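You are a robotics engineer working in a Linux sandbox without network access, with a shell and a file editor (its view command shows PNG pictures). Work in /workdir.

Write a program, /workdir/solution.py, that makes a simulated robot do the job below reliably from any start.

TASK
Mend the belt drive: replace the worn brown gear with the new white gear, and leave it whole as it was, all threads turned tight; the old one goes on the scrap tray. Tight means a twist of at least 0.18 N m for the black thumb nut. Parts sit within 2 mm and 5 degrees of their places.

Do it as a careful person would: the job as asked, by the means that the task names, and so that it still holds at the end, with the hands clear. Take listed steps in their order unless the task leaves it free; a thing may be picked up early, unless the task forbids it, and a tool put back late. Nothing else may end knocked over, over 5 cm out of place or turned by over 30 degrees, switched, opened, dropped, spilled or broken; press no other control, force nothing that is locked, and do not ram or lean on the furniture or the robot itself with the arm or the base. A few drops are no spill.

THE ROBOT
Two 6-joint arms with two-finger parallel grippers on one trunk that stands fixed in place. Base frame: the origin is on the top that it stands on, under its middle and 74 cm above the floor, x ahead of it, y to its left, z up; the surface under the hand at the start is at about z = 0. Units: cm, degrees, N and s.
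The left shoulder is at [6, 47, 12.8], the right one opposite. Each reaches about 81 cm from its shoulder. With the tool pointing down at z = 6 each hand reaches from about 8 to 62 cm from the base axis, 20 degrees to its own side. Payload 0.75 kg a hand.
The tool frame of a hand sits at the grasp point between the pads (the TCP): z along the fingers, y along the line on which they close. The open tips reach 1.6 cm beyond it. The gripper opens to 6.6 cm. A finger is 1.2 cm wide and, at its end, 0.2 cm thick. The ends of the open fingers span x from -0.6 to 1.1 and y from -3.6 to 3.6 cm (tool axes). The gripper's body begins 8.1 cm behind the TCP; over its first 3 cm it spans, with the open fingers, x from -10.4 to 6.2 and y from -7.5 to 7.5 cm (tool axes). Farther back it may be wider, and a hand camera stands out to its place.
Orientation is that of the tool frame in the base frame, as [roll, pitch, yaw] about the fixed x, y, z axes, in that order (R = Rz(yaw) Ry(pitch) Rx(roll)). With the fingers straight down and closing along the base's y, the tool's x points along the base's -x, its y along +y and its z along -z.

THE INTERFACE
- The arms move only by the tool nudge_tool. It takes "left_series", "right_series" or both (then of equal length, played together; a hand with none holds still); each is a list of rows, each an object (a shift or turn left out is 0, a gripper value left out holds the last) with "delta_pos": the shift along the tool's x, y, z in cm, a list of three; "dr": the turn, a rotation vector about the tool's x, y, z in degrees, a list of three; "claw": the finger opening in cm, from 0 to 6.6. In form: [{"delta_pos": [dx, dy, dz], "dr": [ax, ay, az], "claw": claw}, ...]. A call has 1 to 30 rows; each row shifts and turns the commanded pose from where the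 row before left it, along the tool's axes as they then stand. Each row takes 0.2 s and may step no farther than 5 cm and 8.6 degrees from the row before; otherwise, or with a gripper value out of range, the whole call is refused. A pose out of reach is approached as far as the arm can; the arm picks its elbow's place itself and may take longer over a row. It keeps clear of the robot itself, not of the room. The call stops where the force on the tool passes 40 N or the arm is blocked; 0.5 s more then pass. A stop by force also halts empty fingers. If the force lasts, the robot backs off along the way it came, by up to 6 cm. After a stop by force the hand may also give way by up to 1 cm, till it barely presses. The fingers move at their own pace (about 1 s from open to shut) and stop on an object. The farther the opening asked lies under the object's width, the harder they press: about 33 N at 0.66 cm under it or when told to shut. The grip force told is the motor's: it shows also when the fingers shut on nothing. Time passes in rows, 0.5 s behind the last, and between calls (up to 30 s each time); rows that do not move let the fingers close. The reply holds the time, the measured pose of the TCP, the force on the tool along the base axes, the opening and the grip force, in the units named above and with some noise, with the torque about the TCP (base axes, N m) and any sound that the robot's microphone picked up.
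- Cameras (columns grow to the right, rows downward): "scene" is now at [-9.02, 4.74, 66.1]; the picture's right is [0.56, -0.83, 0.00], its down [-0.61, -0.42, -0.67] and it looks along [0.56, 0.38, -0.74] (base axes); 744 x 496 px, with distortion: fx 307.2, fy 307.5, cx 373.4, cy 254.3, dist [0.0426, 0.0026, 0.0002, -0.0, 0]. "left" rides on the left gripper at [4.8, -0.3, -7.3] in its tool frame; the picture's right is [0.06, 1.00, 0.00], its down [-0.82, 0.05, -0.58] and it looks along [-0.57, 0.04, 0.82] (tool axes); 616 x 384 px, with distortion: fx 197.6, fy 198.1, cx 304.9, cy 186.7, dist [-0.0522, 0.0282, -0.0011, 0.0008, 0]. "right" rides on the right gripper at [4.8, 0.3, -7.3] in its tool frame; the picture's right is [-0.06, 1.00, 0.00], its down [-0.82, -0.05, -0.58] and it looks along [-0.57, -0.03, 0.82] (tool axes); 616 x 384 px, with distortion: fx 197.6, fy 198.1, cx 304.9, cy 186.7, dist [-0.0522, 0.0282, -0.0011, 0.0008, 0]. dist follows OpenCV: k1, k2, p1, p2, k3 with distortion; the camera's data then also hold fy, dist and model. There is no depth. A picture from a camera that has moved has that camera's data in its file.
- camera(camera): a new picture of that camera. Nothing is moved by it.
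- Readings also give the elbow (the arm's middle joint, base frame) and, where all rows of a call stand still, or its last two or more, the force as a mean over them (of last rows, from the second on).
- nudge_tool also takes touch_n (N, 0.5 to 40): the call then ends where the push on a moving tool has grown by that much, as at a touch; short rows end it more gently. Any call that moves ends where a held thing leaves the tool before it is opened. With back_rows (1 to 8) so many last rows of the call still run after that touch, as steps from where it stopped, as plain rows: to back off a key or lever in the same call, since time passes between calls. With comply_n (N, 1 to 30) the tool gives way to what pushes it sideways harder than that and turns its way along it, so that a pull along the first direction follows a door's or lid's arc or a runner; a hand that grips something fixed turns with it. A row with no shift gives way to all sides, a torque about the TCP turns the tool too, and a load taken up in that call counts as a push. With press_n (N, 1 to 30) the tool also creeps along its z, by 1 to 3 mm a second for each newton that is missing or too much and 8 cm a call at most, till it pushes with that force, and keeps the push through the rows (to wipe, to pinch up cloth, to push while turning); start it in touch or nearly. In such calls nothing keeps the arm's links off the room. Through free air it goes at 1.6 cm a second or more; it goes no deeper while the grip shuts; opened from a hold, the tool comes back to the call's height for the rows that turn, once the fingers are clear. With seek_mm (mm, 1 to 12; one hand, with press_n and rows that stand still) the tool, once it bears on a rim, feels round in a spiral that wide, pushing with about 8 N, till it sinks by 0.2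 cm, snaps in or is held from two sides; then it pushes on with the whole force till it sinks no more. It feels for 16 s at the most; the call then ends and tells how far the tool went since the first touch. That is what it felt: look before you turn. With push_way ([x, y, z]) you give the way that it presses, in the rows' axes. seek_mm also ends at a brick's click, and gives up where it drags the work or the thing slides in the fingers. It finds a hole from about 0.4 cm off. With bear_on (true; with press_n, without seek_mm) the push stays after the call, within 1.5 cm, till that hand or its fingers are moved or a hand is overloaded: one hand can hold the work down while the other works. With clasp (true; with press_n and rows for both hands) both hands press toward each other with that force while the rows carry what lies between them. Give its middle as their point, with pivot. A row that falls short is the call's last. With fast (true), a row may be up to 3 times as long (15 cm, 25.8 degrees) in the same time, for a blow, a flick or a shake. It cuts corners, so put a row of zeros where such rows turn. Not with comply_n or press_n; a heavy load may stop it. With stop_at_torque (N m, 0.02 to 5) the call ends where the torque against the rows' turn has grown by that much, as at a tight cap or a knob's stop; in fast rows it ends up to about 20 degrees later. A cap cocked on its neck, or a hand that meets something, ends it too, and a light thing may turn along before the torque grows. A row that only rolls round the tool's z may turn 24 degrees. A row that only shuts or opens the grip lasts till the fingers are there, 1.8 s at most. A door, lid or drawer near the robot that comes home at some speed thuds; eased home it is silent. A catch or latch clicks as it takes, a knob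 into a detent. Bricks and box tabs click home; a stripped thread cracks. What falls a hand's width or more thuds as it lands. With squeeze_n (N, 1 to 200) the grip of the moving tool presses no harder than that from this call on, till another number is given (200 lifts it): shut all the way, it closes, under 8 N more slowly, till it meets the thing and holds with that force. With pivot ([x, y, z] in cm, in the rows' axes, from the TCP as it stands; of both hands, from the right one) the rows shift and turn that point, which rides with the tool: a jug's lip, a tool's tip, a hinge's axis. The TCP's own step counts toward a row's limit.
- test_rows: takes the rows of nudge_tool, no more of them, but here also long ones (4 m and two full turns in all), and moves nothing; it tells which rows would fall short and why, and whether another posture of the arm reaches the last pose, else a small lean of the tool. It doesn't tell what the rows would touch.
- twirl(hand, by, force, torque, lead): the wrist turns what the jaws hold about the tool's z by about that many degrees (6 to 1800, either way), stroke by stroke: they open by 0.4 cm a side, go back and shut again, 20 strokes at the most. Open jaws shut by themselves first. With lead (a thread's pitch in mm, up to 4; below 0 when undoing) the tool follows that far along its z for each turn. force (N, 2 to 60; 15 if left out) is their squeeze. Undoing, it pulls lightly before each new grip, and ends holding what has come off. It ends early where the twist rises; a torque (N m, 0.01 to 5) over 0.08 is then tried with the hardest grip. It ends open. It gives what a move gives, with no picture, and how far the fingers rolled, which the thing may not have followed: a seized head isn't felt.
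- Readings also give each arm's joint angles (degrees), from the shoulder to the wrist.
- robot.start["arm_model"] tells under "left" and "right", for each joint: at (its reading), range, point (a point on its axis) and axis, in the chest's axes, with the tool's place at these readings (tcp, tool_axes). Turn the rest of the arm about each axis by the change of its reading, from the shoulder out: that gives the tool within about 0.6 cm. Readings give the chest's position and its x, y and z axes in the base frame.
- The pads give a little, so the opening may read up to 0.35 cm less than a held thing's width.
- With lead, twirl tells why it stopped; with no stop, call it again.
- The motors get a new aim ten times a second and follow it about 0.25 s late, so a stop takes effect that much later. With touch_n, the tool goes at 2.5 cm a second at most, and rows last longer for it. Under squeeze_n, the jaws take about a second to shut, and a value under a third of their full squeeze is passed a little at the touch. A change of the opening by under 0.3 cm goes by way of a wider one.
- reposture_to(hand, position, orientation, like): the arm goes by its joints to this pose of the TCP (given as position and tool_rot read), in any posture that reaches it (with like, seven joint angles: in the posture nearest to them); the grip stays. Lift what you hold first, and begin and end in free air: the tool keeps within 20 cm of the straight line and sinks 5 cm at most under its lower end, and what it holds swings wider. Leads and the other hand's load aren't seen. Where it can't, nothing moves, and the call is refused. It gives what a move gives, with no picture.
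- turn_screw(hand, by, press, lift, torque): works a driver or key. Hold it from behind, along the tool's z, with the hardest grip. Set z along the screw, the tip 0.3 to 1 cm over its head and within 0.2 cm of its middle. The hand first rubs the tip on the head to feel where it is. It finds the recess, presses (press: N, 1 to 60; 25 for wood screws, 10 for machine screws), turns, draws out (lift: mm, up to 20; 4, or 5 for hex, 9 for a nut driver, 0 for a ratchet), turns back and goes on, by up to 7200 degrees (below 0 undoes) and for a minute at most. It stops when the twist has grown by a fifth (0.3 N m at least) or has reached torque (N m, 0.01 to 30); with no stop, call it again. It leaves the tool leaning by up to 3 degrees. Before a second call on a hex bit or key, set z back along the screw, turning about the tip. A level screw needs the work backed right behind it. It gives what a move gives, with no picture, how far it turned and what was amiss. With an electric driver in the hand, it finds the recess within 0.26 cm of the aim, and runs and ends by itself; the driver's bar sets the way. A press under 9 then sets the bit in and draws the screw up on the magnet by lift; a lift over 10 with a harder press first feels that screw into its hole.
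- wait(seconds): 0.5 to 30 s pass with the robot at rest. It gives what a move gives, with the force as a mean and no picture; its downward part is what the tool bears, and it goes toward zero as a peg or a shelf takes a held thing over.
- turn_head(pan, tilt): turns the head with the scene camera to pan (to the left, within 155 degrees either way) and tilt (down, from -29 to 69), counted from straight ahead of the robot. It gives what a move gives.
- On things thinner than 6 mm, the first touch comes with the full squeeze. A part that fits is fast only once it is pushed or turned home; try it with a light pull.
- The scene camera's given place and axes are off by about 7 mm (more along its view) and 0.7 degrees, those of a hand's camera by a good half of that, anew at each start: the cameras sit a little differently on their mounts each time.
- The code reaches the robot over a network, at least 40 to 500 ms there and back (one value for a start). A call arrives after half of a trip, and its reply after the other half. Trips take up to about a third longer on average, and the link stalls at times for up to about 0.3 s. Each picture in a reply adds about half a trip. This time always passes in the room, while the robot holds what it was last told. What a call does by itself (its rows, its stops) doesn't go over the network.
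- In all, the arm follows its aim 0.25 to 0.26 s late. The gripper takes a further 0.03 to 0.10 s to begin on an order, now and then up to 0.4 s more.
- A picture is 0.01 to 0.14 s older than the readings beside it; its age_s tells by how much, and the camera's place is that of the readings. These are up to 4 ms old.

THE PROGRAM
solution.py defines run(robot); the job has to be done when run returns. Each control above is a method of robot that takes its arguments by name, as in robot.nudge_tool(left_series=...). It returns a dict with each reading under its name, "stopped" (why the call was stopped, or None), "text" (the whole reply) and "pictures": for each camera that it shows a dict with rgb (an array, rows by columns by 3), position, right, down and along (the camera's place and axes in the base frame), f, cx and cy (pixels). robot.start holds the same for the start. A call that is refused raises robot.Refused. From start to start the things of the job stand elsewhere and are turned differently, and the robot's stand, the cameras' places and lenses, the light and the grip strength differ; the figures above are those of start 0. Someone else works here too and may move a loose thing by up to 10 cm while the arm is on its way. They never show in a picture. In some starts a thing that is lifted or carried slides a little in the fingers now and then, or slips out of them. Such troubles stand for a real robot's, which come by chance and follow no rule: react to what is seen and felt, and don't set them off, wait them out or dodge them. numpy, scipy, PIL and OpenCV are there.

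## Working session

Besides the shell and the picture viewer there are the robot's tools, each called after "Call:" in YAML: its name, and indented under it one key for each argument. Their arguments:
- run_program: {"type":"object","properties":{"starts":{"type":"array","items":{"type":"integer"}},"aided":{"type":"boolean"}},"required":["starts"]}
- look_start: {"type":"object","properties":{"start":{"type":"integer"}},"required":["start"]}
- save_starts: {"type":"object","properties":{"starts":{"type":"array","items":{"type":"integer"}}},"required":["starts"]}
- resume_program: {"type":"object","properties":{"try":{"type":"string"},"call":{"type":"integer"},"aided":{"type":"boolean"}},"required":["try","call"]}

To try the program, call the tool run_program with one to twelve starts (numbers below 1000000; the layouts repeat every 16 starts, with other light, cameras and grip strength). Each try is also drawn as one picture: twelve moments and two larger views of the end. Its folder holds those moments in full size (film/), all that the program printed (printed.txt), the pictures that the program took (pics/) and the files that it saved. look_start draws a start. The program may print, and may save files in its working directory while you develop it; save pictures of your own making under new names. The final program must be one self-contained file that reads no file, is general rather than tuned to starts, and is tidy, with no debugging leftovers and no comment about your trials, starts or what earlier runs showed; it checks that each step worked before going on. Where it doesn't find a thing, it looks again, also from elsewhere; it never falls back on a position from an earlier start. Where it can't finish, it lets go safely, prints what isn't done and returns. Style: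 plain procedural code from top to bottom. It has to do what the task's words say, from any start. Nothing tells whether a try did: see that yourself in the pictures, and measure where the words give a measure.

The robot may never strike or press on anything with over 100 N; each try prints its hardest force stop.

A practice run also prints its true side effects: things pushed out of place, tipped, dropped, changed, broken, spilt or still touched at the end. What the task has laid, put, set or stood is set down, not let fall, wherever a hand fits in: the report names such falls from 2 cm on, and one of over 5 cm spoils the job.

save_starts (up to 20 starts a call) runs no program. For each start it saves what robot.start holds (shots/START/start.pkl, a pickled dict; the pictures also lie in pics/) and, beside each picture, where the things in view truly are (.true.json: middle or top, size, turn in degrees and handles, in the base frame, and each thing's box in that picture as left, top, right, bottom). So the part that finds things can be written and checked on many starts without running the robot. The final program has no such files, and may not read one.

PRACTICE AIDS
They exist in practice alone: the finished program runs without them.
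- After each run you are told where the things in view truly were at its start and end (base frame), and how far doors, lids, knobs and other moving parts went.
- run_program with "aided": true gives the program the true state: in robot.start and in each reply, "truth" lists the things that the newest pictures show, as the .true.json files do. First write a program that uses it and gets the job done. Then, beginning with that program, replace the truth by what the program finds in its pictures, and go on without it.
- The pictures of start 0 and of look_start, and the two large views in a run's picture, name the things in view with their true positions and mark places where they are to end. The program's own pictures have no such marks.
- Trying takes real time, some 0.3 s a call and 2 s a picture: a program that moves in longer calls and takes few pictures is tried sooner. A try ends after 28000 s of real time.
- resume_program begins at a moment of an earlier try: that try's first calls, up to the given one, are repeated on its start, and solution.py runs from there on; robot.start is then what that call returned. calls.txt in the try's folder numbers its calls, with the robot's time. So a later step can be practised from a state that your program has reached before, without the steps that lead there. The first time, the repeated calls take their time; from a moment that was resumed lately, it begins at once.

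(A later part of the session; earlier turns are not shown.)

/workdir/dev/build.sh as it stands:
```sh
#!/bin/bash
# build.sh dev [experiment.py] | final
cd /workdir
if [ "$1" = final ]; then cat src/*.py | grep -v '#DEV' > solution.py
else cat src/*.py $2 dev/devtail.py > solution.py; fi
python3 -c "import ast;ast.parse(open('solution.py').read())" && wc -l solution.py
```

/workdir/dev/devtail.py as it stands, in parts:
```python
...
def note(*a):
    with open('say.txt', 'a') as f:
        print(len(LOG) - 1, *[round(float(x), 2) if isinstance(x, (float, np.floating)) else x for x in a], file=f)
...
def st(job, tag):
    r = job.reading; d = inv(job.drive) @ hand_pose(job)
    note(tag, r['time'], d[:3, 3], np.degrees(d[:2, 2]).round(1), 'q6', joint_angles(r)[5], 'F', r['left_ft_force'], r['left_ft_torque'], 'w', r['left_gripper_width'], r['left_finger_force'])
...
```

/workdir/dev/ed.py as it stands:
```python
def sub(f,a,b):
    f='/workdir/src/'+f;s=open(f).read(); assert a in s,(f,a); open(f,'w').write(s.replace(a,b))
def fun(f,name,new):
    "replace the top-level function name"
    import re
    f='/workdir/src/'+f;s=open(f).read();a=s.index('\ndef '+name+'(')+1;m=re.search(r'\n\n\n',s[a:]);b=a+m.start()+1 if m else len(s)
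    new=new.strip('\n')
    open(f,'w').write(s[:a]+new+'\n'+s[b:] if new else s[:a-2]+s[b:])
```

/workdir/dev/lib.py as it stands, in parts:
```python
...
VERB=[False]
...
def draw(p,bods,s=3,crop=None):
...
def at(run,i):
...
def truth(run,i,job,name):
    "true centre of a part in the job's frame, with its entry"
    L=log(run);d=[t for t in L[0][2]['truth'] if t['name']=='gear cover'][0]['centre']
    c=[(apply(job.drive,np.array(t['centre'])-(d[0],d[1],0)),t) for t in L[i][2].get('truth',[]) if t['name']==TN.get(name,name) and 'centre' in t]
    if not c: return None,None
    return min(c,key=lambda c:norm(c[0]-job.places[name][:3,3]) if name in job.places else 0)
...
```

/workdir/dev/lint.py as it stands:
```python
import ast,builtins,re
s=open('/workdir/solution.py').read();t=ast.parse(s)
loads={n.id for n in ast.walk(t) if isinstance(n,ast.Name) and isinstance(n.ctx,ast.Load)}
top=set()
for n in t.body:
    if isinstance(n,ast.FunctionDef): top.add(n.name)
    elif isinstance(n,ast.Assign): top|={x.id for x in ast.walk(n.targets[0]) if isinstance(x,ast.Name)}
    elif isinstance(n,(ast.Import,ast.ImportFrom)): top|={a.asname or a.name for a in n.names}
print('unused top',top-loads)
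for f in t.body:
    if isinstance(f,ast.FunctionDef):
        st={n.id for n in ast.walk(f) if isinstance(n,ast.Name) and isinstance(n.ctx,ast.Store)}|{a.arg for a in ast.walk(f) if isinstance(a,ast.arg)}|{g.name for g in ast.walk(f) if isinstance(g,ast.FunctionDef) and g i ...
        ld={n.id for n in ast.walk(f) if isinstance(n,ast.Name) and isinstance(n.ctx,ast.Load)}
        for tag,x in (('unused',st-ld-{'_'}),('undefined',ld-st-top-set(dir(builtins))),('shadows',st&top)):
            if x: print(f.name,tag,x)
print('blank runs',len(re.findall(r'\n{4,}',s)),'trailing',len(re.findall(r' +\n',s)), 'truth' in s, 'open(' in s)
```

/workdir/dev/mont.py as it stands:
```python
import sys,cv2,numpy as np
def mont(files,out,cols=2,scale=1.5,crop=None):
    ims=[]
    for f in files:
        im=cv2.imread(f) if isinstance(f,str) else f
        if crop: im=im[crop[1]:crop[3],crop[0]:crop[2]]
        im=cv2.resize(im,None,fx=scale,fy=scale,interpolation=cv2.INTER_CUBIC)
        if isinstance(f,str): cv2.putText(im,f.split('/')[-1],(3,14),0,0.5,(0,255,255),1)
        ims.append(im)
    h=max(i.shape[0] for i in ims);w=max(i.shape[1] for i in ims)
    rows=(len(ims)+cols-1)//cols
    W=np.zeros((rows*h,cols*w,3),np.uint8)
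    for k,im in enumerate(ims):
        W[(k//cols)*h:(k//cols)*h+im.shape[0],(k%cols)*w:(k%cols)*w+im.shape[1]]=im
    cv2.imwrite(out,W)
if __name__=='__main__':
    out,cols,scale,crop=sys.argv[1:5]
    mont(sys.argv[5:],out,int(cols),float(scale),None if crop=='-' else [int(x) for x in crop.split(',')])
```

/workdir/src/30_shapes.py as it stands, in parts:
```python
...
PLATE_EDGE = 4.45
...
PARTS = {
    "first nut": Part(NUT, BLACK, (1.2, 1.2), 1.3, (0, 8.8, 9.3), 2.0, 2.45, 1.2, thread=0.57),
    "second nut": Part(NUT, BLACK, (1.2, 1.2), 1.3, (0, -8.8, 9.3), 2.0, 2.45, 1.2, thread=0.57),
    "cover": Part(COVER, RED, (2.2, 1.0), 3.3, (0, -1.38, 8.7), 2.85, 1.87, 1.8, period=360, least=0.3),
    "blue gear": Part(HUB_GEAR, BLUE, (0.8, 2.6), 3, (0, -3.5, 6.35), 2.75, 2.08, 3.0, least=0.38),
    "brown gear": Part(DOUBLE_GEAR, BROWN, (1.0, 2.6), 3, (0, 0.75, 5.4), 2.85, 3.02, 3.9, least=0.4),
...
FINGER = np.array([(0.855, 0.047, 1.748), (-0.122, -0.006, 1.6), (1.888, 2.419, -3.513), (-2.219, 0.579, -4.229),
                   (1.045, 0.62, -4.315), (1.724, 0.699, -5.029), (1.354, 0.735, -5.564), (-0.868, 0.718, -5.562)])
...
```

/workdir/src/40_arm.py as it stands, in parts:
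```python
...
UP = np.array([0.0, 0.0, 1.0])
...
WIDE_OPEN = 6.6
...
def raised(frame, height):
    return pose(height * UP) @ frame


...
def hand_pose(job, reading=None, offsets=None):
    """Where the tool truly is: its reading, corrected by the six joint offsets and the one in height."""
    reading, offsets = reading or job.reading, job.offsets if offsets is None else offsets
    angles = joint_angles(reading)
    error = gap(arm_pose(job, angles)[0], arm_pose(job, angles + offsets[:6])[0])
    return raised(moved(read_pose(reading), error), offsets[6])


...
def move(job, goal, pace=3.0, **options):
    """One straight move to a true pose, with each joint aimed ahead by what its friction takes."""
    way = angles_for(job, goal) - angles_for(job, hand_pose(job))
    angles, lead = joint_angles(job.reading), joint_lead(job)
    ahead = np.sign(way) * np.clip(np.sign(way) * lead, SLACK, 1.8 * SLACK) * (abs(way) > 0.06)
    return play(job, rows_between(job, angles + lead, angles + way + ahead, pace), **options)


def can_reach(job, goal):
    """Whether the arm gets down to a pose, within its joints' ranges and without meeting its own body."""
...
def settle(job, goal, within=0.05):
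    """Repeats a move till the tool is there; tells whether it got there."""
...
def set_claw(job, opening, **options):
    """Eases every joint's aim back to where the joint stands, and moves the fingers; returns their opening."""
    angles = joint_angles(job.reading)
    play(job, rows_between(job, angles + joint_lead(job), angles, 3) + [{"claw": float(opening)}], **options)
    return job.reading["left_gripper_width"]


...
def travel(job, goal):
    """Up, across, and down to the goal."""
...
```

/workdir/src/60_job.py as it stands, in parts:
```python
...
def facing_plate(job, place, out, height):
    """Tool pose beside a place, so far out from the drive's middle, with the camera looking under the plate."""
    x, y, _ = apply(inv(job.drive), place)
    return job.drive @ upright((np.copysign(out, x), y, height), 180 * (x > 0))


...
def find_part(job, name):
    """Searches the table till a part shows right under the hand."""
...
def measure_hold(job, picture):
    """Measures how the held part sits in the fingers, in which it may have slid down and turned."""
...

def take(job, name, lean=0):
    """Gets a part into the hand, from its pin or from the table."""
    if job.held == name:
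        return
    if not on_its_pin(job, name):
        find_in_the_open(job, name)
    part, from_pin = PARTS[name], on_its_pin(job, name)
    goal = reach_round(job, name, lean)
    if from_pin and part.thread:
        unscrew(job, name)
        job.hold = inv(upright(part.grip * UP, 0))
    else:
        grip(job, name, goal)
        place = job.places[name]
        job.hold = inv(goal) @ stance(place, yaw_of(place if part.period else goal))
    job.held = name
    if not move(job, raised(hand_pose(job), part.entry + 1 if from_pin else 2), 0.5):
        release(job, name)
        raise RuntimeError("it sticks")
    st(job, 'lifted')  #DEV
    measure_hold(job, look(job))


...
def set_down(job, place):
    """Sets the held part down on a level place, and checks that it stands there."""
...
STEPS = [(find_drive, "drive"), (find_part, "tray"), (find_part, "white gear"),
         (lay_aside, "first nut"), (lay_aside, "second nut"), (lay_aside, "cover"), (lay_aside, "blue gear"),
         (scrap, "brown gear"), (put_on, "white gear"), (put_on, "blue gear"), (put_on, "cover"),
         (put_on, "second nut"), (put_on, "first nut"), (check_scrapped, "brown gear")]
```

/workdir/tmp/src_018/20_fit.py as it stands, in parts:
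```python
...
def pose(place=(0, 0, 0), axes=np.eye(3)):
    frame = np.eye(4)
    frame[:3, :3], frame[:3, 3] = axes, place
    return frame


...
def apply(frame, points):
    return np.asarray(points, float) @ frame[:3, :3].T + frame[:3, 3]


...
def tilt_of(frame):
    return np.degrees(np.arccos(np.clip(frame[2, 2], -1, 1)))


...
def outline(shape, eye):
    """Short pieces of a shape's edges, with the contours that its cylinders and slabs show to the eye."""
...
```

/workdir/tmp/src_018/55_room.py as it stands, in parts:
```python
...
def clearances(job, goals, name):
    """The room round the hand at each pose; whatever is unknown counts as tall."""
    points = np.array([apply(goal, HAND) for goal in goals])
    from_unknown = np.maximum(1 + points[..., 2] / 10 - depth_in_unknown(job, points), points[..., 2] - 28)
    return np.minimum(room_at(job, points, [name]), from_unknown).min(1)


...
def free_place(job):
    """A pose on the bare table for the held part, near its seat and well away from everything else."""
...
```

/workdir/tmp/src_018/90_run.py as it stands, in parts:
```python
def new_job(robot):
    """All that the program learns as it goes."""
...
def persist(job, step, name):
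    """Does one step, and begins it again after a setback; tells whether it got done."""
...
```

```bash
cd /workdir && for s in 7 5 10 2; do echo "== $s"; grep -v -E "settle|match|lower|sight|offsets|SPOT" runs/020_start$s/say.txt | awk '/===== shove/{f=1} f' | head -40 | cut -c1-220; done
```

```text
== 7
29 ===== shove white gear 38.0
33 can_reach row 7 (row 7: the arm would meet the robot's body; short by 3.9 cm and 0.0 degrees; no clear posture reaches the last pose from here; it does with the tool turned by [9.0, 11.0, 5.0] degrees about the base a
34 can_reach row 7 (row 7: the arm would meet the robot's body; short by 3.7 cm and 0.0 degrees; no clear posture reaches the last pose from here; it does with the tool turned by [9.0, 11.0, 4.0] degrees about the base a
35 can_reach row 7 (row 7: the arm would meet the robot's body; short by 3.7 cm and 0.0 degrees; no clear posture reaches the last pose from here; it does with the tool turned by [9.0, 11.0, 4.0] degrees about the base a
36 can_reach row 7 (row 7: the arm would meet the robot's body; short by 3.7 cm and 0.0 degrees; no clear posture reaches the last pose from here; it does with the tool turned by [9.0, 11.0, 4.0] degrees about the base a
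37 can_reach row 7 (row 7: the arm would meet the robot's body; short by 3.7 cm and 0.0 degrees; no clear posture reaches the last pose from here; it does with the tool turned by [9.0, 11.0, 4.0] degrees about the base a
38 can_reach row 7 (row 7: the arm would meet the robot's body; short by 3.7 cm and 0.0 degrees; no clear posture reaches the last pose from here; it does with the tool turned by [9.0, 11.0, 4.0] degrees about the base a
39 can_reach row 7 (row 7: the arm would meet the robot's body; short by 3.7 cm and 0.0 degrees; no clear posture reaches the last pose from here; it does with the tool turned by [9.0, 11.0, 4.0] degrees about the base a
40 can_reach row 7 (row 7: the arm would meet the robot's body; short by 3.7 cm and 0.0 degrees; no clear posture reaches the last pose from here; it does with the tool turned by [9.0, 11.0, 4.0] degrees about the base a
41 can_reach row 7 (row 7: the arm would meet the robot's body; short by 3.7 cm and 0.0 degrees; no clear posture reaches the last pose from here; it does with the tool turned by [9.0, 11.0, 4.0] degrees about the base a
46 !! nudge_tool 50.7 ["left hand out of reach, approached as far as the arm can: row 1 (row 1: the arm would meet the robot's body; short by 1.4 cm and 0.0 degrees)"]
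47 !! nudge_tool 51.5 ["left hand out of reach, approached as far as the arm can: row 1 (row 1: the arm would meet the robot's body; short by 1.5 cm and 0.0 degrees)"]
48 !! nudge_tool 52.3 ["left hand out of reach, approached as far as the arm can: row 1 (row 1: the arm would meet the robot's body; short by 1.6 cm and 0.0 degrees)"]
49 !! nudge_tool 53.1 ["left hand out of reach, approached as far as the arm can: row 1 (row 1: the arm would meet the robot's body; short by 1.5 cm and 0.0 degrees)"]
50 !! nudge_tool 53.8 ["left hand out of reach, approached as far as the arm can: row 1 (row 1: the arm would meet the robot's body; short by 1.6 cm and 0.0 degrees)"]
51 !! nudge_tool 54.6 ["left hand out of reach, approached as far as the arm can: row 1 (row 1: the arm would meet the robot's body; short by 1.7 cm and 0.0 degrees)"]
52 !! nudge_tool 55.4 ["left hand out of reach, approached as far as the arm can: row 1 (row 1: the arm would meet the robot's body; short by 1.5 cm and 0.0 degrees)"]
53 !! nudge_tool 56.2 ["left hand out of reach, approached as far as the arm can: row 1 (row 1: the arm would meet the robot's body; short by 1.4 cm and 0.0 degrees)"]
55 !! nudge_tool 63.4 ['stops so far: 1, the hardest at 40 N', 'stopped in row 9 (left hand): the force on the tool passed its limit at 40 N (the readings are from after the stop); the commanded pose is now the measured 
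56 !! nudge_tool 65.2 ['stops so far: 1, the hardest at 40 N']
57 !! nudge_tool 66.7 ["left hand out of reach, approached as far as the arm can: row 4 (row 4: the arm would meet the robot's body; short by 0.5 cm and 0.0 degrees)", 'stops so far: 1, the hardest at 40 N']
58 !! nudge_tool 67.5 ["left hand out of reach, approached as far as the arm can: row 1 (row 1: the arm would meet the robot's body; short by 2.7 cm and 1.0 degrees)", 'stops so far: 1, the hardest at 40 N']
58 ===== fetch white gear 67.5
59 !! nudge_tool 68.5 ['stops so far: 1, the hardest at 40 N']
60 !! nudge_tool 70.2 ['stops so far: 1, the hardest at 40 N']
61 !! nudge_tool 72.4 ['stops so far: 1, the hardest at 40 N']
63 !! nudge_tool 74.3 ['stops so far: 1, the hardest at 40 N']
65 roomiest white gear 0.78 roll 30.0 lean 0.0
66 !! nudge_tool 76.9 ['stops so far: 1, the hardest at 40 N']
67 !! nudge_tool 78.4 ['stops so far: 1, the hardest at 40 N']
68 !! nudge_tool 80.8 ['stops so far: 1, the hardest at 40 N']
70 !! nudge_tool 82.2 ['stops so far: 1, the hardest at 40 N']
71 !! nudge_tool 83.5 ['stops so far: 1, the hardest at 40 N']
72 !! nudge_tool 85.1 ['stops so far: 1, the hardest at 40 N']
73 !! nudge_tool 85.9 ['stops so far: 1, the hardest at 40 N']
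74 !! nudge_tool 86.7 ['stops so far: 1, the hardest at 40 N']
75 !! nudge_tool 87.4 ['stops so far: 1, the hardest at 40 N']
76 !! nudge_tool 88.3 ['stops so far: 1, the hardest at 40 N']
77 !! nudge_tool 89.1 ['stops so far: 1, the hardest at 40 N']
78 !! nudge_tool 89.8 ['stops so far: 1, the hardest at 40 N']
== 5
32 ===== shove white gear 38.2
47 ===== fetch white gear 61.8
54 way_out white gear 7.66 20.0 [-1.27]
54 way_out white gear 7.49 15.0 [-0.27]
54 way_out white gear 7.33 10.0 [0.54]
63 !! nudge_tool 88.3 ['stopped in row 2 (left hand): the held thing left the tool; the commanded pose is now the measured one']
63 pinched 88.3 [ 7.38 -5.06  2.18] [-9.9  0.1] q6 -146.9 F [2.9, -2.0, 1.2] [0.06, 0.25, 0.0] w 4.19 0.1
64 drawn 90.1 [ 9.89 -5.22  2.41] [-10.   -0.1] q6 -148.5 F [-8.8, 5.9, 1.0] [-0.07, 0.04, 0.09] w 1.63 0.2
73 way_out white gear 6.24 20.0 [0.26]
83 pinched 113.7 [ 6.43 -4.49  2.29] [-19.4  -0.3] q6 -150.9 F [-4.4, 2.6, 0.3] [-0.04, -0.23, 0.04] w 4.61 7.9
84 drawn 115.2 [ 8.55 -4.46  2.3 ] [-19.6  -0.1] q6 -152.2 F [-10.7, 6.7, 0.8] [-0.18, -0.13, 0.12] w 4.59 7.9
91 way_out white gear 7.04 20.0 [-0.49]
91 way_out white gear 6.87 15.0 [0.73]
100 pinched 137.7 [ 6.93 -3.79  2.08] [-14.6   0. ] q6 -149.8 F [-2.0, 1.5, -1.6] [-0.18, -0.22, 0.06] w 0.02 0.1
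101 drawn 139.6 [ 9.32 -4.03  2.32] [-14.8  -0.3] q6 -151.1 F [-9.8, 4.5, 1.3] [-0.15, -0.22, 0.08] w 0.02 0.0
147 SETBACK white gear it is nowhere to be seen
147 ===== fetch white gear 207.1
201 SETBACK white gear it is nowhere to be seen
201 ===== fetch white gear 309.5
257 SETBACK white gear it is nowhere to be seen
257 ===== fetch white gear 409.8
309 SETBACK white gear it is nowhere to be seen
309 ===== fetch white gear 505.5
358 SETBACK white gear it is nowhere to be seen
358 ===== withdraw hand 587.3
== 10
112 ===== shove first nut 145.8
126 ===== fetch first nut 167.2
149 way_out first nut -5.24 27.63 [1.05]
158 pinched 210.6 [-5.23 -1.74  2.36] [26.5  0.1] q6 85.5 F [-1.9, 2.6, -0.6] [-0.01, -0.1, -0.07] w 0.0 0.0
159 drawn 212.3 [-7.82 -1.8   2.1 ] [26.2  0.2] q6 89.1 F [5.6, -9.7, -4.9] [-0.25, 0.14, -0.05] w 0.0 0.0
166 way_out first nut -4.77 38.3 [1.05]
177 pinched 238.6 [-4.77 -1.61  2.2 ] [35.3  0.3] q6 105.6 F [-1.1, 3.0, -1.6] [-0.14, -0.03, -0.24] w 0.0 0.1
178 drawn 240.3 [-7.37 -1.68  1.97] [35.3  0.4] q6 109.1 F [4.3, -9.9, -6.0] [-0.22, 0.15, -0.12] w 0.0 0.0
185 way_out first nut -4.37 45.98 [1.05]
194 pinched 265.3 [-4.3  -1.79  2.26] [41.  -0.3] q6 119.8 F [-0.8, 3.4, 0.2] [-0.1, 0.07, -0.25] w 0.0 0.1
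195 drawn 267.1 [-6.99 -1.62  1.96] [41.   0.2] q6 122.4 F [4.7, -10.1, -7.8] [-0.07, 0.13, -0.32] w 0.0 0.0
202 way_out first nut -4.48 44.03 [1.05]
212 pinched 293.3 [-4.59 -1.8   2.08] [39.7  0.1] q6 116.7 F [-0.6, 0.0, 0.7] [-0.02, 0.1, 0.14] w 0.02 0.5
213 drawn 295.0 [-7.1  -1.91  2.06] [39.7  0.5] q6 118.4 F [4.6, -9.7, -7.4] [-0.11, 0.11, -0.25] w 0.02 0.5
215 SETBACK first nut it stays under the drive
215 ===== fetch first nut 298.5
220 way_out first nut -4.48 44.07 [1.05]
229 pinched 322.3 [-4.7  -2.03  2.21] [39.8 -0.2] q6 116.3 F [-1.3, 3.6, -0.3] [-0.1, 0.09, -0.21] w 0.01 6.8
230 drawn 324.0 [-7.08 -1.77  1.8 ] [40.   0.5] q6 120.0 F [4.4, -10.4, -5.7] [-0.15, 0.24, -0.12] w 0.01 6.1
277 way_out first nut -4.01 51.5 [1.05]
286 pinched 415.8 [-3.99 -1.99  2.18] [44.7 -0.1] q6 128.3 F [1.0, 0.9, 0.3] [-0.03, 0.1, -0.16] w 0.0 4.5
287 drawn 417.7 [-6.92 -1.74  1.95] [44.9  0.2] q6 130.9 F [3.1, -9.4, -6.8] [-0.05, 0.18, -0.29] w 0.0 4.6
342 SETBACK first nut it is nowhere to be seen
342 ===== fetch first nut 500.4
402 SETBACK first nut it is nowhere to be seen
402 ===== fetch first nut 601.1
454 SETBACK first nut it is nowhere to be seen
454 ===== fetch first nut 685.5
507 SETBACK first nut it is nowhere to be seen
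507 ===== withdraw hand 776.5
== 2
112 ===== shove first nut 183.1
129 ===== fetch first nut 214.5
178 way_out first nut -4.42 45.1 [1.05]
187 pinched 320.5 [-4.41 -1.78  2.23] [40.6 -0.6] q6 128.8 F [0.4, -3.7, 0.6] [0.12, -0.1, 0.25] w 0.0 0.4
188 drawn 322.6 [-6.88 -1.57  2.1 ] [40.6  0.4] q6 130.0 F [2.9, -8.5, -7.7] [-0.14, 0.15, -0.26] w 0.0 0.5
195 way_out first nut -4.12 49.86 [1.05]
204 pinched 353.3 [-4.14 -1.99  2.1 ] [43.8 -0.3] q6 136.1 F [-0.5, 3.5, 2.5] [-0.03, 0.1, -0.14] w 0.0 0.1
205 drawn 355.4 [-6.94 -1.78  2.25] [43.8 -0. ] q6 136.6 F [2.1, -7.4, -7.5] [-0.09, 0.14, -0.26] w 0.0 0.0
212 way_out first nut -3.92 52.8 [1.04]
212 way_out first nut -3.92 52.8 [1.04]
212 way_out first nut -3.92 52.8 [1.04]
212 way_out first nut -3.92 52.8 [1.04]
212 way_out first nut -3.92 52.8 [1.04]
212 SETBACK first nut the hand can't get at it under the drive
212 ===== fetch first nut 366.9
215 way_out first nut -3.94 52.56 [1.05]
215 way_out first nut -3.94 52.56 [1.05]
215 way_out first nut -3.94 52.56 [1.05]
215 way_out first nut -3.94 52.56 [1.05]
215 way_out first nut -3.94 52.56 [1.05]
215 SETBACK first nut the hand can't get at it under the drive
215 ===== fetch first nut 371.5
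268 SETBACK first nut it is nowhere to be seen
268 ===== fetch first nut 487.0
313 SETBACK first nut it is nowhere to be seen
313 ===== fetch first nut 585.0
361 SETBACK first nut it is nowhere to be seen
361 ===== withdraw hand 688.1
```

```bash
cd /workdir && cat > /tmp/e.py <<'EOF'
import sys; sys.path.insert(0,'/workdir/dev')
from ed import *
fun('60_job.py','pinch_pose','''
def pinch_pose(job, name, out, lean):
    """Tool pose in line with a part, with the fingertips so far out from the drive's middle and swung toward it."""
    tips = facing_plate(job, job.places[name][:3, 3], out + 0.8, max(PARTS[name].patch[0] - 0.9, 0.15))
    swing = Rotation.from_euler("y", -lean, degrees=True).as_matrix()
    return tips @ pose(axes=swing) @ pose(FINGER[0] * (-1, 0, -1))
''')
fun('60_job.py','way_out','''
def way_out(job, name):
    """The tool poses at both ends of the pull that frees a part. The more they lean, the deeper the fingers get."""
    middle = abs((inv(job.drive) @ job.places[name])[0, 3])
    enough = 20 + np.degrees(np.arctan2(PLATE_EDGE + 0.9 - middle, 4.2))
    for lean in np.arange(np.clip(enough, 20, 52), -1, -5):
        out = max(middle - 0.4, PLATE_EDGE + 0.5 - 4.2 * np.tan(np.radians(lean - 20)))
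        clear = pinch_pose(job, name, out + max(PLATE_EDGE + 2.7 - middle, 2), lean)
        note('way_out', name, middle, out, lean, clearances(job, [clear], name))  #DEV
        if out < middle + 0.3 * PARTS[name].patch[1] and clearances(job, [clear], name) > 0 and can_reach(job, clear):
            return pinch_pose(job, name, out, lean), clear
    raise RuntimeError("the hand can't get at it under the drive")
''')
EOF
python3 /tmp/e.py; cat > dev/under.py <<'EOF'


def shove(job, name):
    "test set-up: the robot slides the part under the plate and forgets it"
    find_part(job, name); old = job.places[name]
    x, y, _ = apply(inv(job.drive), old[:3, 3])
    for depth in np.arange(DICE.uniform(2.7, 5), 6.3, 0.3):
        lean = max(0, 20 + np.degrees(np.arctan2(PLATE_EDGE + 0.9 - depth, 4.2)))
        deep, first = pinch_pose(job, name, depth - 0.4, lean), pinch_pose(job, name, abs(x) - 0.4, lean)
        if clearances(job, [first], name)[0] > -2.5 and can_reach(job, first): break
    else:
        print('no shove'); return
    opening = min(2 * PARTS[name].patch[1] + 1.4, WIDE_OPEN)
    set_claw(job, opening); travel(job, raised(first, 3)); settle(job, first, 0.1); set_claw(job, 0, squeeze_n=10)
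    move(job, raised(deep, 0.1), 0.5); set_claw(job, opening); move(job, raised(first, 0.3), 1); move(job, raised(first, 6))
    print('shoved', name, 'to', round(np.copysign(depth, x), 1), round(y, 1), 'lean', round(180 - tilt_of(deep)))


def fetch(job, name):
    if job.setbacks < 2:
        take(job, name); set_down(job, free_place(job)); print('fetched')


def put_beside(job, name):
    take(job, name); set_down(job, pose(apply(job.drive, (-8, DICE.uniform(-6, 6), 0))))


def experiment(robot):
    global DICE
    DICE = np.random.default_rng(int(robot.start['pictures']['scene']['rgb'].sum()))
    job = new_job(robot); name = 'white gear'
    for step in STEPS[:3]: persist(job, *step)
    x, y, _ = apply(inv(job.drive), job.places[name][:3, 3])
    if abs(x) > 11.5 or abs(y) > 7:
        if y > 20.5: name = 'first nut'
        persist(job, put_beside, name)
    persist(job, shove, name); t = job.reading['time']
    print(persist(job, fetch, name), round(job.reading['time'] - t), 's')
    persist(job, withdraw, 'hand')
EOF
dev/build.sh dev dev/under.py; python3 dev/lint.py
```

```text
1384 solution.py
unused top {'experiment'}
persist undefined {'setback'}
shove undefined {'DICE'}
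put_beside undefined {'DICE'}
experiment unused {'DICE'}
snapshot undefined {'copy'}
run undefined {'Wrap'}
blank runs 0 trailing 0 True True
```

Call:
run_program:
  starts: [3,5,10,2,0]
  aided: true

```text
start 3: the program ran to its end; ended at 179 s after 137 calls; force stops 0; side effects: none; picture: runs/021_start3/film.png
truly, at the start (base frame, cm): white gear middle [38.9, 37.0, 1.5], turned -161.0 degrees; blue gear middle [39.5, 13.5, 7.5], turned -90.0 degrees; gear cover middle [39.5, 17.0, 10.1], turned -90.0 degrees; black thumb nut middle [39.5, 25.8, 10.0], turned -90.0 degrees; black thumb nut middle [39.5, 8.2, 10.0], turned -90.0 degrees; worn brown gear middle [39.5, 17.8, 6.9], turned -90.0 degrees; scrap tray top [41.5, -10.0, 0.4], turned -93.0 degrees; green sensor middle [36.5, -29.5, 2.8], turned -90.0 degrees; blue pusher middle [15.0, -34.0, 2.5], turned -98.0 degrees; sensor stand middle [36.5, -29.5, 0.9], turned -90.0 degrees; drive leaflet middle [62.1, 8.4, 13.3], turned -88.0 degrees; orange bridge middle [21.0, -18.0, 1.1], turned -86.0 degrees
truly, at the end (base frame, cm): white gear middle [25.7, 17.5, 1.5], turned -6.0 degrees; blue gear middle [39.5, 13.5, 7.5], turned -90.0 degrees; gear cover middle [39.5, 17.0, 10.1], turned -90.0 degrees; black thumb nut middle [39.5, 25.8, 10.0], turned -90.0 degrees; black thumb nut middle [39.5, 8.2, 10.0], turned -90.0 degrees; worn brown gear middle [39.5, 17.8, 6.9], turned -90.0 degrees; scrap tray top [41.5, -10.0, 0.4], turned -93.0 degrees; green sensor middle [36.5, -29.5, 2.8], turned -90.0 degrees; scrap tray middle [41.5, -10.0, 1.1], turned -93.0 degrees; blue pusher middle [15.0, -34.0, 2.5], turned -98.0 degrees; sensor stand middle [36.5, -29.5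, 0.9], turned -90.0 degrees; drive leaflet middle [62.1, 8.4, 13.3], turned -88.0 degrees; orange bridge middle [21.0, -18.0, 1.1], turned -86.0 degrees
shoved white gear to -4.6 -6.0 lean 30
fetched
True 74 s
calls 138 pics 26 cpu 15

start 5: the program ran to its end; ended at 146 s after 116 calls; force stops 0; side effects: none; picture: runs/021_start5/film.png
truly, at the start (base frame, cm): white gear middle [38.9, 21.6, 1.5], turned 97.0 degrees; blue gear middle [29.5, 23.5, 7.5], turned -90.0 degrees; gear cover middle [29.5, 27.0, 10.1], turned -90.0 degrees; black thumb nut middle [29.5, 35.8, 10.0], turned -90.0 degrees; black thumb nut middle [29.5, 18.2, 10.0], turned -90.0 degrees; worn brown gear middle [29.5, 27.8, 6.9], turned -90.0 degrees; scrap tray top [31.5, 0.0, 0.4], turned -93.0 degrees; feeder leaflet middle [57.4, -54.0, 13.3], turned -90.0 degrees; drive leaflet middle [55.6, 18.2, 13.3], turned -95.0 degrees; green sensor middle [26.5, -19.5, 2.8], turned -90.0 degrees; sensor stand middle [26.5, -19.5, 0.9], turned -90.0 degrees
truly, at the end (base frame, cm): white gear middle [16.1, 26.3, 1.5], turned 17.0 degrees; blue gear middle [29.5, 23.5, 7.5], turned -90.0 degrees; gear cover middle [29.5, 27.0, 10.1], turned -90.0 degrees; worn brown gear middle [29.5, 27.8, 6.9], turned -90.0 degrees; scrap tray top [31.5, 0.0, 0.4], turned -93.0 degrees; scrap tray middle [31.5, 0.0, 1.1], turned -93.0 degrees; feeder leaflet middle [57.4, -54.0, 13.3], turned -90.0 degrees; orange bridge middle [11.0, -8.0, 1.1], turned -86.0 degrees; drive leaflet middle [55.6, 18.2, 13.3], turned -95.0 degrees; green sensor middle [26.5, -19.5, 2.8], turned -90.0 degrees; sensor stand middle [26.5, -19.5, 0.9], turned -90.0 degrees
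shoved white gear to 5.2 -5.4 lean 22
fetched
True 77 s
calls 117 pics 22 cpu 15

start 10: the program ran to its end; ended at 237 s after 181 calls; force stops 0; side effects: none; picture: runs/021_start10/film.png
truly, at the start (base frame, cm): white gear middle [28.4, 45.5, 1.5], turned -119.0 degrees; blue gear middle [39.5, 13.5, 7.5], turned -90.0 degrees; gear cover middle [39.5, 17.0, 10.1], turned -90.0 degrees; black thumb nut middle [39.5, 25.8, 10.0], turned -90.0 degrees; black thumb nut middle [39.5, 8.2, 10.0], turned -90.0 degrees; worn brown gear middle [39.5, 17.8, 6.9], turned -90.0 degrees; scrap tray top [41.5, -10.0, 0.4], turned -93.0 degrees; green sensor middle [36.5, -29.5, 2.8], turned -90.0 degrees; blue pusher middle [15.0, -34.0, 2.5], turned -98.0 degrees; sensor stand middle [36.5, -29.5, 0.9], turned -90.0 degrees; drive leaflet middle [61.0, 21.7, 13.3], turned -107.0 degrees; orange bridge middle [21.0, -18.0, 1.1], turned -86.0 degrees
truly, at the end (base frame, cm): white gear middle [28.4, 45.5, 1.5], turned -119.0 degrees; blue gear middle [39.5, 13.5, 7.5], turned -90.0 degrees; gear cover middle [39.5, 17.0, 10.1], turned -90.0 degrees; black thumb nut middle [39.4, 37.2, 0.8], turned -146.0 degrees; black thumb nut middle [39.5, 8.2, 10.0], turned -90.0 degrees; worn brown gear middle [39.5, 17.8, 6.9], turned -90.0 degrees; scrap tray top [41.5, -10.0, 0.4], turned -93.0 degrees; drive leaflet middle [61.0, 21.7, 13.3], turned -107.0 degrees; green sensor middle [36.5, -29.5, 2.8], turned -90.0 degrees; blue pusher middle [15.0, -34.0, 2.5], turned -98.0 degrees; sensor stand middle [36.5, -29.5, 0.9], turned -90.0 degrees; orange bridge middle [21.0, -18.0, 1.1], turned -86.0 degrees
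shoved first nut to -4.8 -1.7 lean 27
fetched
True 70 s
calls 182 pics 32 cpu 17

start 2: the program ran to its end; ended at 324 s after 196 calls; force stops 0; side effects: none; picture: runs/021_start2/film.png
truly, at the start (base frame, cm): white gear middle [32.3, 42.9, 1.5], turned -108.0 degrees; blue gear middle [34.5, 18.5, 7.5], turned -90.0 degrees; gear cover middle [34.5, 22.0, 10.1], turned -90.0 degrees; black thumb nut middle [34.5, 30.8, 10.0], turned -90.0 degrees; black thumb nut middle [34.5, 13.2, 10.0], turned -90.0 degrees; worn brown gear middle [34.5, 22.8, 6.9], turned -90.0 degrees; scrap tray top [36.5, -5.0, 0.4], turned -93.0 degrees; green sensor middle [31.5, -24.5, 2.8], turned -90.0 degrees; drive leaflet middle [56.9, 29.1, 13.3], turned -101.0 degrees; sensor stand middle [31.5, -24.5, 0.9], turned -90.0 degrees; feeder leaflet middle [62.4, -59.0, 13.3], turned -90.0 degrees
truly, at the end (base frame, cm): white gear middle [32.3, 42.9, 1.5], turned -108.0 degrees; blue gear middle [34.5, 18.5, 7.5], turned -90.0 degrees; gear cover middle [34.5, 22.0, 10.1], turned -90.0 degrees; black thumb nut middle [22.3, 30.6, 0.8], turned 173.0 degrees; black thumb nut middle [34.5, 13.2, 10.0], turned -90.0 degrees; worn brown gear middle [34.5, 22.8, 6.9], turned -90.0 degrees; scrap tray top [36.5, -5.0, 0.4], turned -93.0 degrees; drive leaflet middle [56.9, 29.1, 13.3], turned -101.0 degrees; green sensor middle [31.5, -24.5, 2.8], turned -90.0 degrees; sensor stand middle [31.5, -24.5, 0.9], turned -90.0 degrees; scrap tray middle [36.5, -5.0, 1.1], turned -93.0 degrees; feeder leaflet middle [62.4, -59.0, 13.3], turned -90.0 degrees
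shoved first nut to -3.6 -1.1 lean 43
fetched
True 110 s
calls 197 pics 37 cpu 21

start 0: the program ran to its end; ended at 144 s after 106 calls; force stops 0; side effects: none; picture: runs/021_start0/film.png
truly, at the start (base frame, cm): white gear middle [37.6, 30.7, 1.5], turned -112.0 degrees; blue gear middle [29.5, 23.5, 7.5], turned -90.0 degrees; gear cover middle [29.5, 27.0, 10.1], turned -90.0 degrees; black thumb nut middle [29.5, 35.8, 10.0], turned -90.0 degrees; black thumb nut middle [29.5, 18.2, 10.0], turned -90.0 degrees; worn brown gear middle [29.5, 27.8, 6.9], turned -90.0 degrees; scrap tray top [31.5, 0.0, 0.4], turned -93.0 degrees; feeder leaflet middle [57.4, -54.0, 13.3], turned -90.0 degrees; drive leaflet middle [56.4, 27.8, 13.3], turned -86.0 degrees; green sensor middle [26.5, -19.5, 2.8], turned -90.0 degrees; sensor stand middle [26.5, -19.5, 0.9], turned -90.0 degrees
truly, at the end (base frame, cm): white gear middle [16.2, 24.1, 1.5], turned 180.0 degrees; blue gear middle [29.5, 23.5, 7.5], turned -90.0 degrees; gear cover middle [29.5, 27.0, 10.1], turned -90.0 degrees; black thumb nut middle [29.5, 35.8, 10.0], turned -90.0 degrees; worn brown gear middle [29.5, 27.8, 6.9], turned -90.0 degrees; scrap tray top [31.5, 0.0, 0.4], turned -93.0 degrees; scrap tray middle [31.5, 0.0, 1.1], turned -93.0 degrees; orange bridge middle [11.0, -8.0, 1.1], turned -86.0 degrees; feeder leaflet middle [57.4, -54.0, 13.3], turned -90.0 degrees; drive leaflet middle [56.4, 27.8, 13.3], turned -86.0 degrees; green sensor middle [26.5, -19.5, 2.8], turned -90.0 degrees; sensor stand middle [26.5, -19.5, 0.9], turned -90.0 degrees
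shoved white gear to 5.0 3.7 lean 25
fetched
True 72 s
calls 107 pics 24 cpu 15
```

```bash
cd /workdir && for s in 3 5 10 2 0; do echo "== $s"; grep -v -E "settle|match|lower|sight|offsets|grip|lifted|released" runs/021_start$s/say.txt | awk '/===== fetch/{f=1} f' | head -30 | cut -c1-150; done
```

```text
== 3
76 ===== fetch white gear 100.7
80 SPOT white gear 0.64
84 SPOT white gear 0.54
84 way_out white gear 4.61 4.21 29.99 [1.03]
94 pinched 125.6 [-5.16 -5.75  1.97] [28.5  0.2] q6 93.3 F [-0.1, 2.6, -0.1] [-0.2, -0.08, -0.19] w 5.85 9.2
95 drawn 127.5 [-7.47 -5.47  1.97] [28.5  0.2] q6 97.3 F [6.5, -9.2, -4.0] [-0.38, -0.01, -0.19] w 5.85 9.1
102 SPOT white gear 0.75
106 SPOT white gear 0.83
107 roomiest white gear 0.19 roll 45.0 lean 0.0
118 HOLD white gear 0.77 [-0.08  0.01  0.07] [0.1 0.1 0. ]
119 free_place white gear [27. 18.] 0.66 -4.51
120 roomiest white gear 1.12 roll 0.0 lean 0.17
125 HOLD white gear 0.6 [-0.25  0.31 -0.02] [12.6  9.9  0.2]
134 ===== withdraw hand 174.7
== 5
53 ===== fetch white gear 65.2
57 SPOT white gear 0.66
60 SPOT white gear 0.78
60 way_out white gear 5.33 4.93 20.25 [1.03]
73 pinched 94.6 [ 5.56 -5.17  2.15] [-19.9   0.2] q6 -150.0 F [-2.6, 2.7, -0.1] [-0.08, 0.12, 0.05] w 5.81 9.1
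74 drawn 96.2 [ 7.62 -4.96  2.19] [-19.9  -0.3] q6 -150.8 F [-10.8, 5.7, 0.1] [-0.13, -0.14, 0.08] w 5.81 8.5
82 SPOT white gear 0.89
85 SPOT white gear 0.85
86 roomiest white gear 0.15 roll 45.0 lean 0.0
97 HOLD white gear 0.8 [0.19 0.03 0.07] [ 0.1 -0.  -0. ]
98 free_place white gear [16. 27.] 0.39 -4.54
99 roomiest white gear 1.12 roll 0.03 lean 0.07
104 HOLD white gear 0.51 [ 0.02 -0.19  0.02] [-12.4  -4.6   0. ]
113 ===== withdraw hand 142.5
== 10
123 ===== fetch first nut 164.0
127 SPOT first nut 0.48
130 SPOT first nut 0.78
130 way_out first nut 4.82 4.42 27.16 [1.04]
142 pinched 190.9 [-5.2  -1.91  2.2 ] [26.3 -0.2] q6 85.7 F [1.3, -0.8, -0.4] [-0.21, 0.03, -0.11] w 2.42 9.4
143 drawn 192.5 [-7.4  -1.86  2.21] [26.1  0.2] q6 88.3 F [6.3, -10.1, 0.1] [-0.31, 0.02, -0.14] w 2.42 9.4
150 SPOT first nut 0.77
153 SPOT first nut 0.6
154 roomiest first nut 0.0 roll 45.0 lean 0.0
165 HOLD first nut 0.53 [ 0.13 -0.01 -0.04] [ 0.2 -0.2 -0. ]
166 free_place first nut [39. 36.] -1.42 -4.52
167 roomiest first nut 1.05 roll -0.0 lean 0.29
171 HOLD first nut 0.74 [0.   0.   0.02] [-0.2 -0.2 -0. ]
178 ===== withdraw hand 233.5
== 2
127 ===== fetch first nut 209.1
131 SPOT first nut 0.44
135 SPOT first nut 0.0
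138 SPOT first nut 0.36
140 SPOT first nut 0.12
143 SPOT first nut 0.57
146 SPOT first nut 0.7
146 way_out first nut 3.61 3.21 42.54 [1.04]
154 pinched 259.6 [-4.49 -1.38  2.2 ] [38.6  0. ] q6 123.2 F [-1.0, -0.3, 0.9] [0.08, -0.04, 0.19] w 2.42 8.6
155 drawn 262.0 [-8.1  -1.39  2.18] [38.7  0.4] q6 126.7 F [2.4, -7.4, -1.5] [-0.16, 0.12, -0.22] w 2.42 9.3
162 SPOT first nut 0.67
165 SPOT first nut 0.6
166 roomiest first nut 0.3 roll 60.0 lean 0.0
179 HOLD first nut 0.5 [ 0.14 -0.04 -0.24] [-2.7 -1.7  0. ]
180 free_place first nut [22. 31.] 0.15 -4.45
181 roomiest first nut 1.06 roll 0.11 lean 3.17
185 HOLD first nut 0.65 [-0.   -0.    0.02] [ 0.2 -0.1  0. ]
193 ===== withdraw hand 318.8
== 0
50 ===== fetch white gear 68.0
54 SPOT white gear 0.59
57 SPOT white gear 0.75
57 way_out white gear 5.19 4.79 22.14 [0.21]
65 pinched 93.2 [5.44 3.8  2.02] [-22.    0.3] q6 -157.6 F [3.7, -1.1, 0.7] [0.1, 0.13, 0.01] w 5.87 9.2
66 drawn 94.8 [7.51 3.9  2.33] [-21.4  -0.3] q6 -158.3 F [-9.5, 4.1, -0.1] [-0.18, -0.3, 0.12] w 5.87 9.4
73 SPOT white gear 0.91
76 SPOT white gear 0.9
77 roomiest white gear 0.58 roll 30.0 lean 0.0
90 HOLD white gear 0.85 [ 0.02 -0.01  0.01] [-0.1  0.2  0. ]
91 free_place white gear [16. 24.] -0.38 -4.52
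92 roomiest white gear 1.13 roll 0.0 lean 0.22
96 HOLD white gear 0.7 [ 0.15 -0.31 -0.03] [-10.   -4.7  -0. ]
103 ===== withdraw hand 140.4
```

```bash
cd /workdir && cat > tmp/a.py <<'EOF'
import sys; sys.path.insert(0,'dev')
from lib import *
VERB[0]=True
ims=[]
for r,i in (('021_start3',125),('021_start5',104),('021_start0',96)):
    job,p=at(r,i);n=job.held;g=hand_pose(job)@job.hold
    print(r,i);measure_hold(job,p)
    t,e=truth(r,i,job,n);print(e)
    for F in (g,job.places[n]): ims.append(draw(p,[(PARTS[n].shape,inv(p['eye'])@F)],3,(220,80,400,230)))
cv2.imwrite('/tmp/a.png',np.vstack([np.hstack(ims[0::2]),np.hstack(ims[1::2])]))
EOF
python3 tmp/a.py
```

```text
021_start3 125
match white gear 0.27 0.88 [27.12 17.94  3.36] [ 0.02 -0.02  0.07] [ 1.   1.4 -0. ]
match white gear 0.6 0.92 [26.84 18.27  3.27] [-0.25  0.31 -0.02] [12.6  9.9  0.2]
match white gear 0.35 0.94 [27.01 18.11  2.81] [-0.08  0.15  0.02] [-1.5 -0.7  0. ]
match white gear 0.31 0.94 [26.93 17.83  2.34] [-0.16 -0.13  0.05] [-5.4 -6.2  0. ]
match white gear 0.35 0.92 [27.05 18.03  1.91] [-0.05  0.07  0.12] [-1.   6.4  0. ]
HOLD white gear 0.6 [-0.25  0.31 -0.02] [12.6  9.9  0.2]
{'name': 'white gear', 'centre': [25.7, 17.6, 4.7], 'size': [5.9, 5.9, 3.0], 'yaw': -4.0, 'tilt': 16, 'foot_top_z': [2.1, 7.3]}
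021_start5 104
match white gear 0.25 0.76 [15.86 27.18  3.13] [-0.04  0.17 -0.19] [ 0.  -0.5 -0. ]
match white gear 0.46 0.71 [15.74 27.04  3.32] [-0.16  0.03 -0.  ] [-8.5 -1.3 -0.1]
match white gear 0.51 0.94 [15.92 26.82  3.34] [ 0.02 -0.19  0.52] [-12.4  -4.6   0. ]
match white gear 0.31 0.49 [15.6  27.41  2.42] [-0.3  0.4  0.1] [2.4 3.2 0. ]
match white gear 0.28 0.75 [15.75 26.87  1.95] [-0.15 -0.14  0.13] [-3.7  1.6 -0.1]
HOLD white gear 0.51 [ 0.02 -0.19  0.02] [-12.4  -4.6   0. ]
{'name': 'white gear', 'centre': [15.8, 26.6, 4.9], 'size': [5.9, 5.9, 3.0], 'yaw': 17.0, 'tilt': 24, 'foot_top_z': [2.1, 7.6]}
021_start0 96
match white gear 0.51 0.97 [15.67 24.3   3.74] [-0.12  0.29  0.07] [-0.5 -0.5  0. ]
match white gear 0.7 0.91 [15.94 23.71  3.63] [ 0.15 -0.31 -0.03] [-10.   -4.7  -0. ]
match white gear 0.7 0.91 [15.94 23.7   3.61] [ 0.15 -0.31  0.45] [-9.9 -4.6 -0. ]
match white gear 0.69 0.91 [15.94 23.7   3.59] [ 0.15 -0.32  0.92] [-9.8 -4.5 -0. ]
match white gear 0.41 0.94 [15.94 23.68  2.51] [ 0.16 -0.34  0.34] [0.1 0.5 0. ]
HOLD white gear 0.7 [ 0.15 -0.31 -0.03] [-10.   -4.7  -0. ]
{'name': 'white gear', 'centre': [16.0, 24.2, 5.1], 'size': [5.9, 5.9, 3.0], 'yaw': 180.0, 'tilt': 11, 'foot_top_z': [2.8, 7.4]}
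```

View /tmp/a.png

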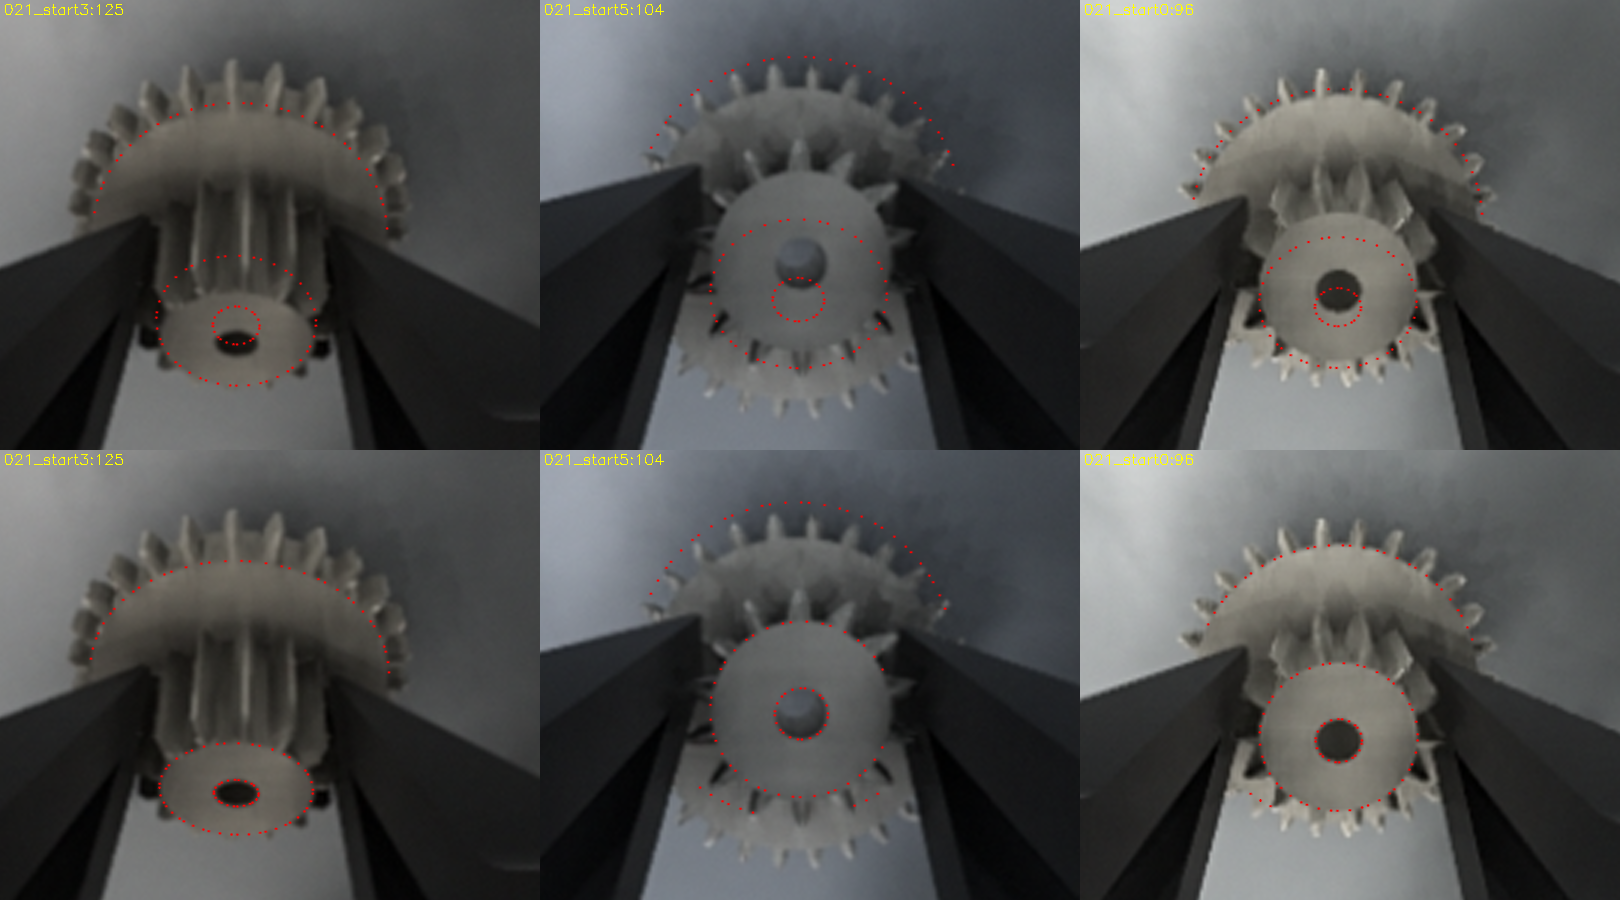

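```bash
cd /workdir && cat > /tmp/e.py <<'EOF'
import sys; sys.path.insert(0,'/workdir/dev')
from ed import *
sub('60_job.py','''def take(job, name, lean=0):''','''def back_away(job):
    """Moves the held part sideways till none of it is under the drive's plate."""
    frame = inv(job.drive) @ job.places[job.held]
    x, y, z = apply(frame, outline(PARTS[job.held].shape, UP)).reshape(-1, 3).T
    side = np.sign(frame[0, 3])
    overlap = np.max((PLATE_EDGE + 1.3 - side * x) * (abs(y) < 11) * (z < 4.5))
    if overlap > 0:
        note('back_away', overlap)  #DEV
        move(job, pose(side * overlap * job.drive[:3, 0]) @ hand_pose(job), 0.5)


def take(job, name, lean=0):''')
sub('60_job.py','''    st(job, 'lifted')  #DEV
''','''    st(job, 'lifted')  #DEV
    back_away(job)
''')
sub('60_job.py','PLATE_EDGE + 2.7 - middle','PLATE_EDGE + 3 - middle')
EOF
python3 /tmp/e.py; dev/build.sh dev dev/under.py; python3 dev/lint.py
```

```text
1396 solution.py
unused top {'experiment'}
persist undefined {'setback'}
shove undefined {'DICE'}
put_beside undefined {'DICE'}
experiment unused {'DICE'}
snapshot undefined {'copy'}
run undefined {'Wrap'}
blank runs 0 trailing 0 True True
```

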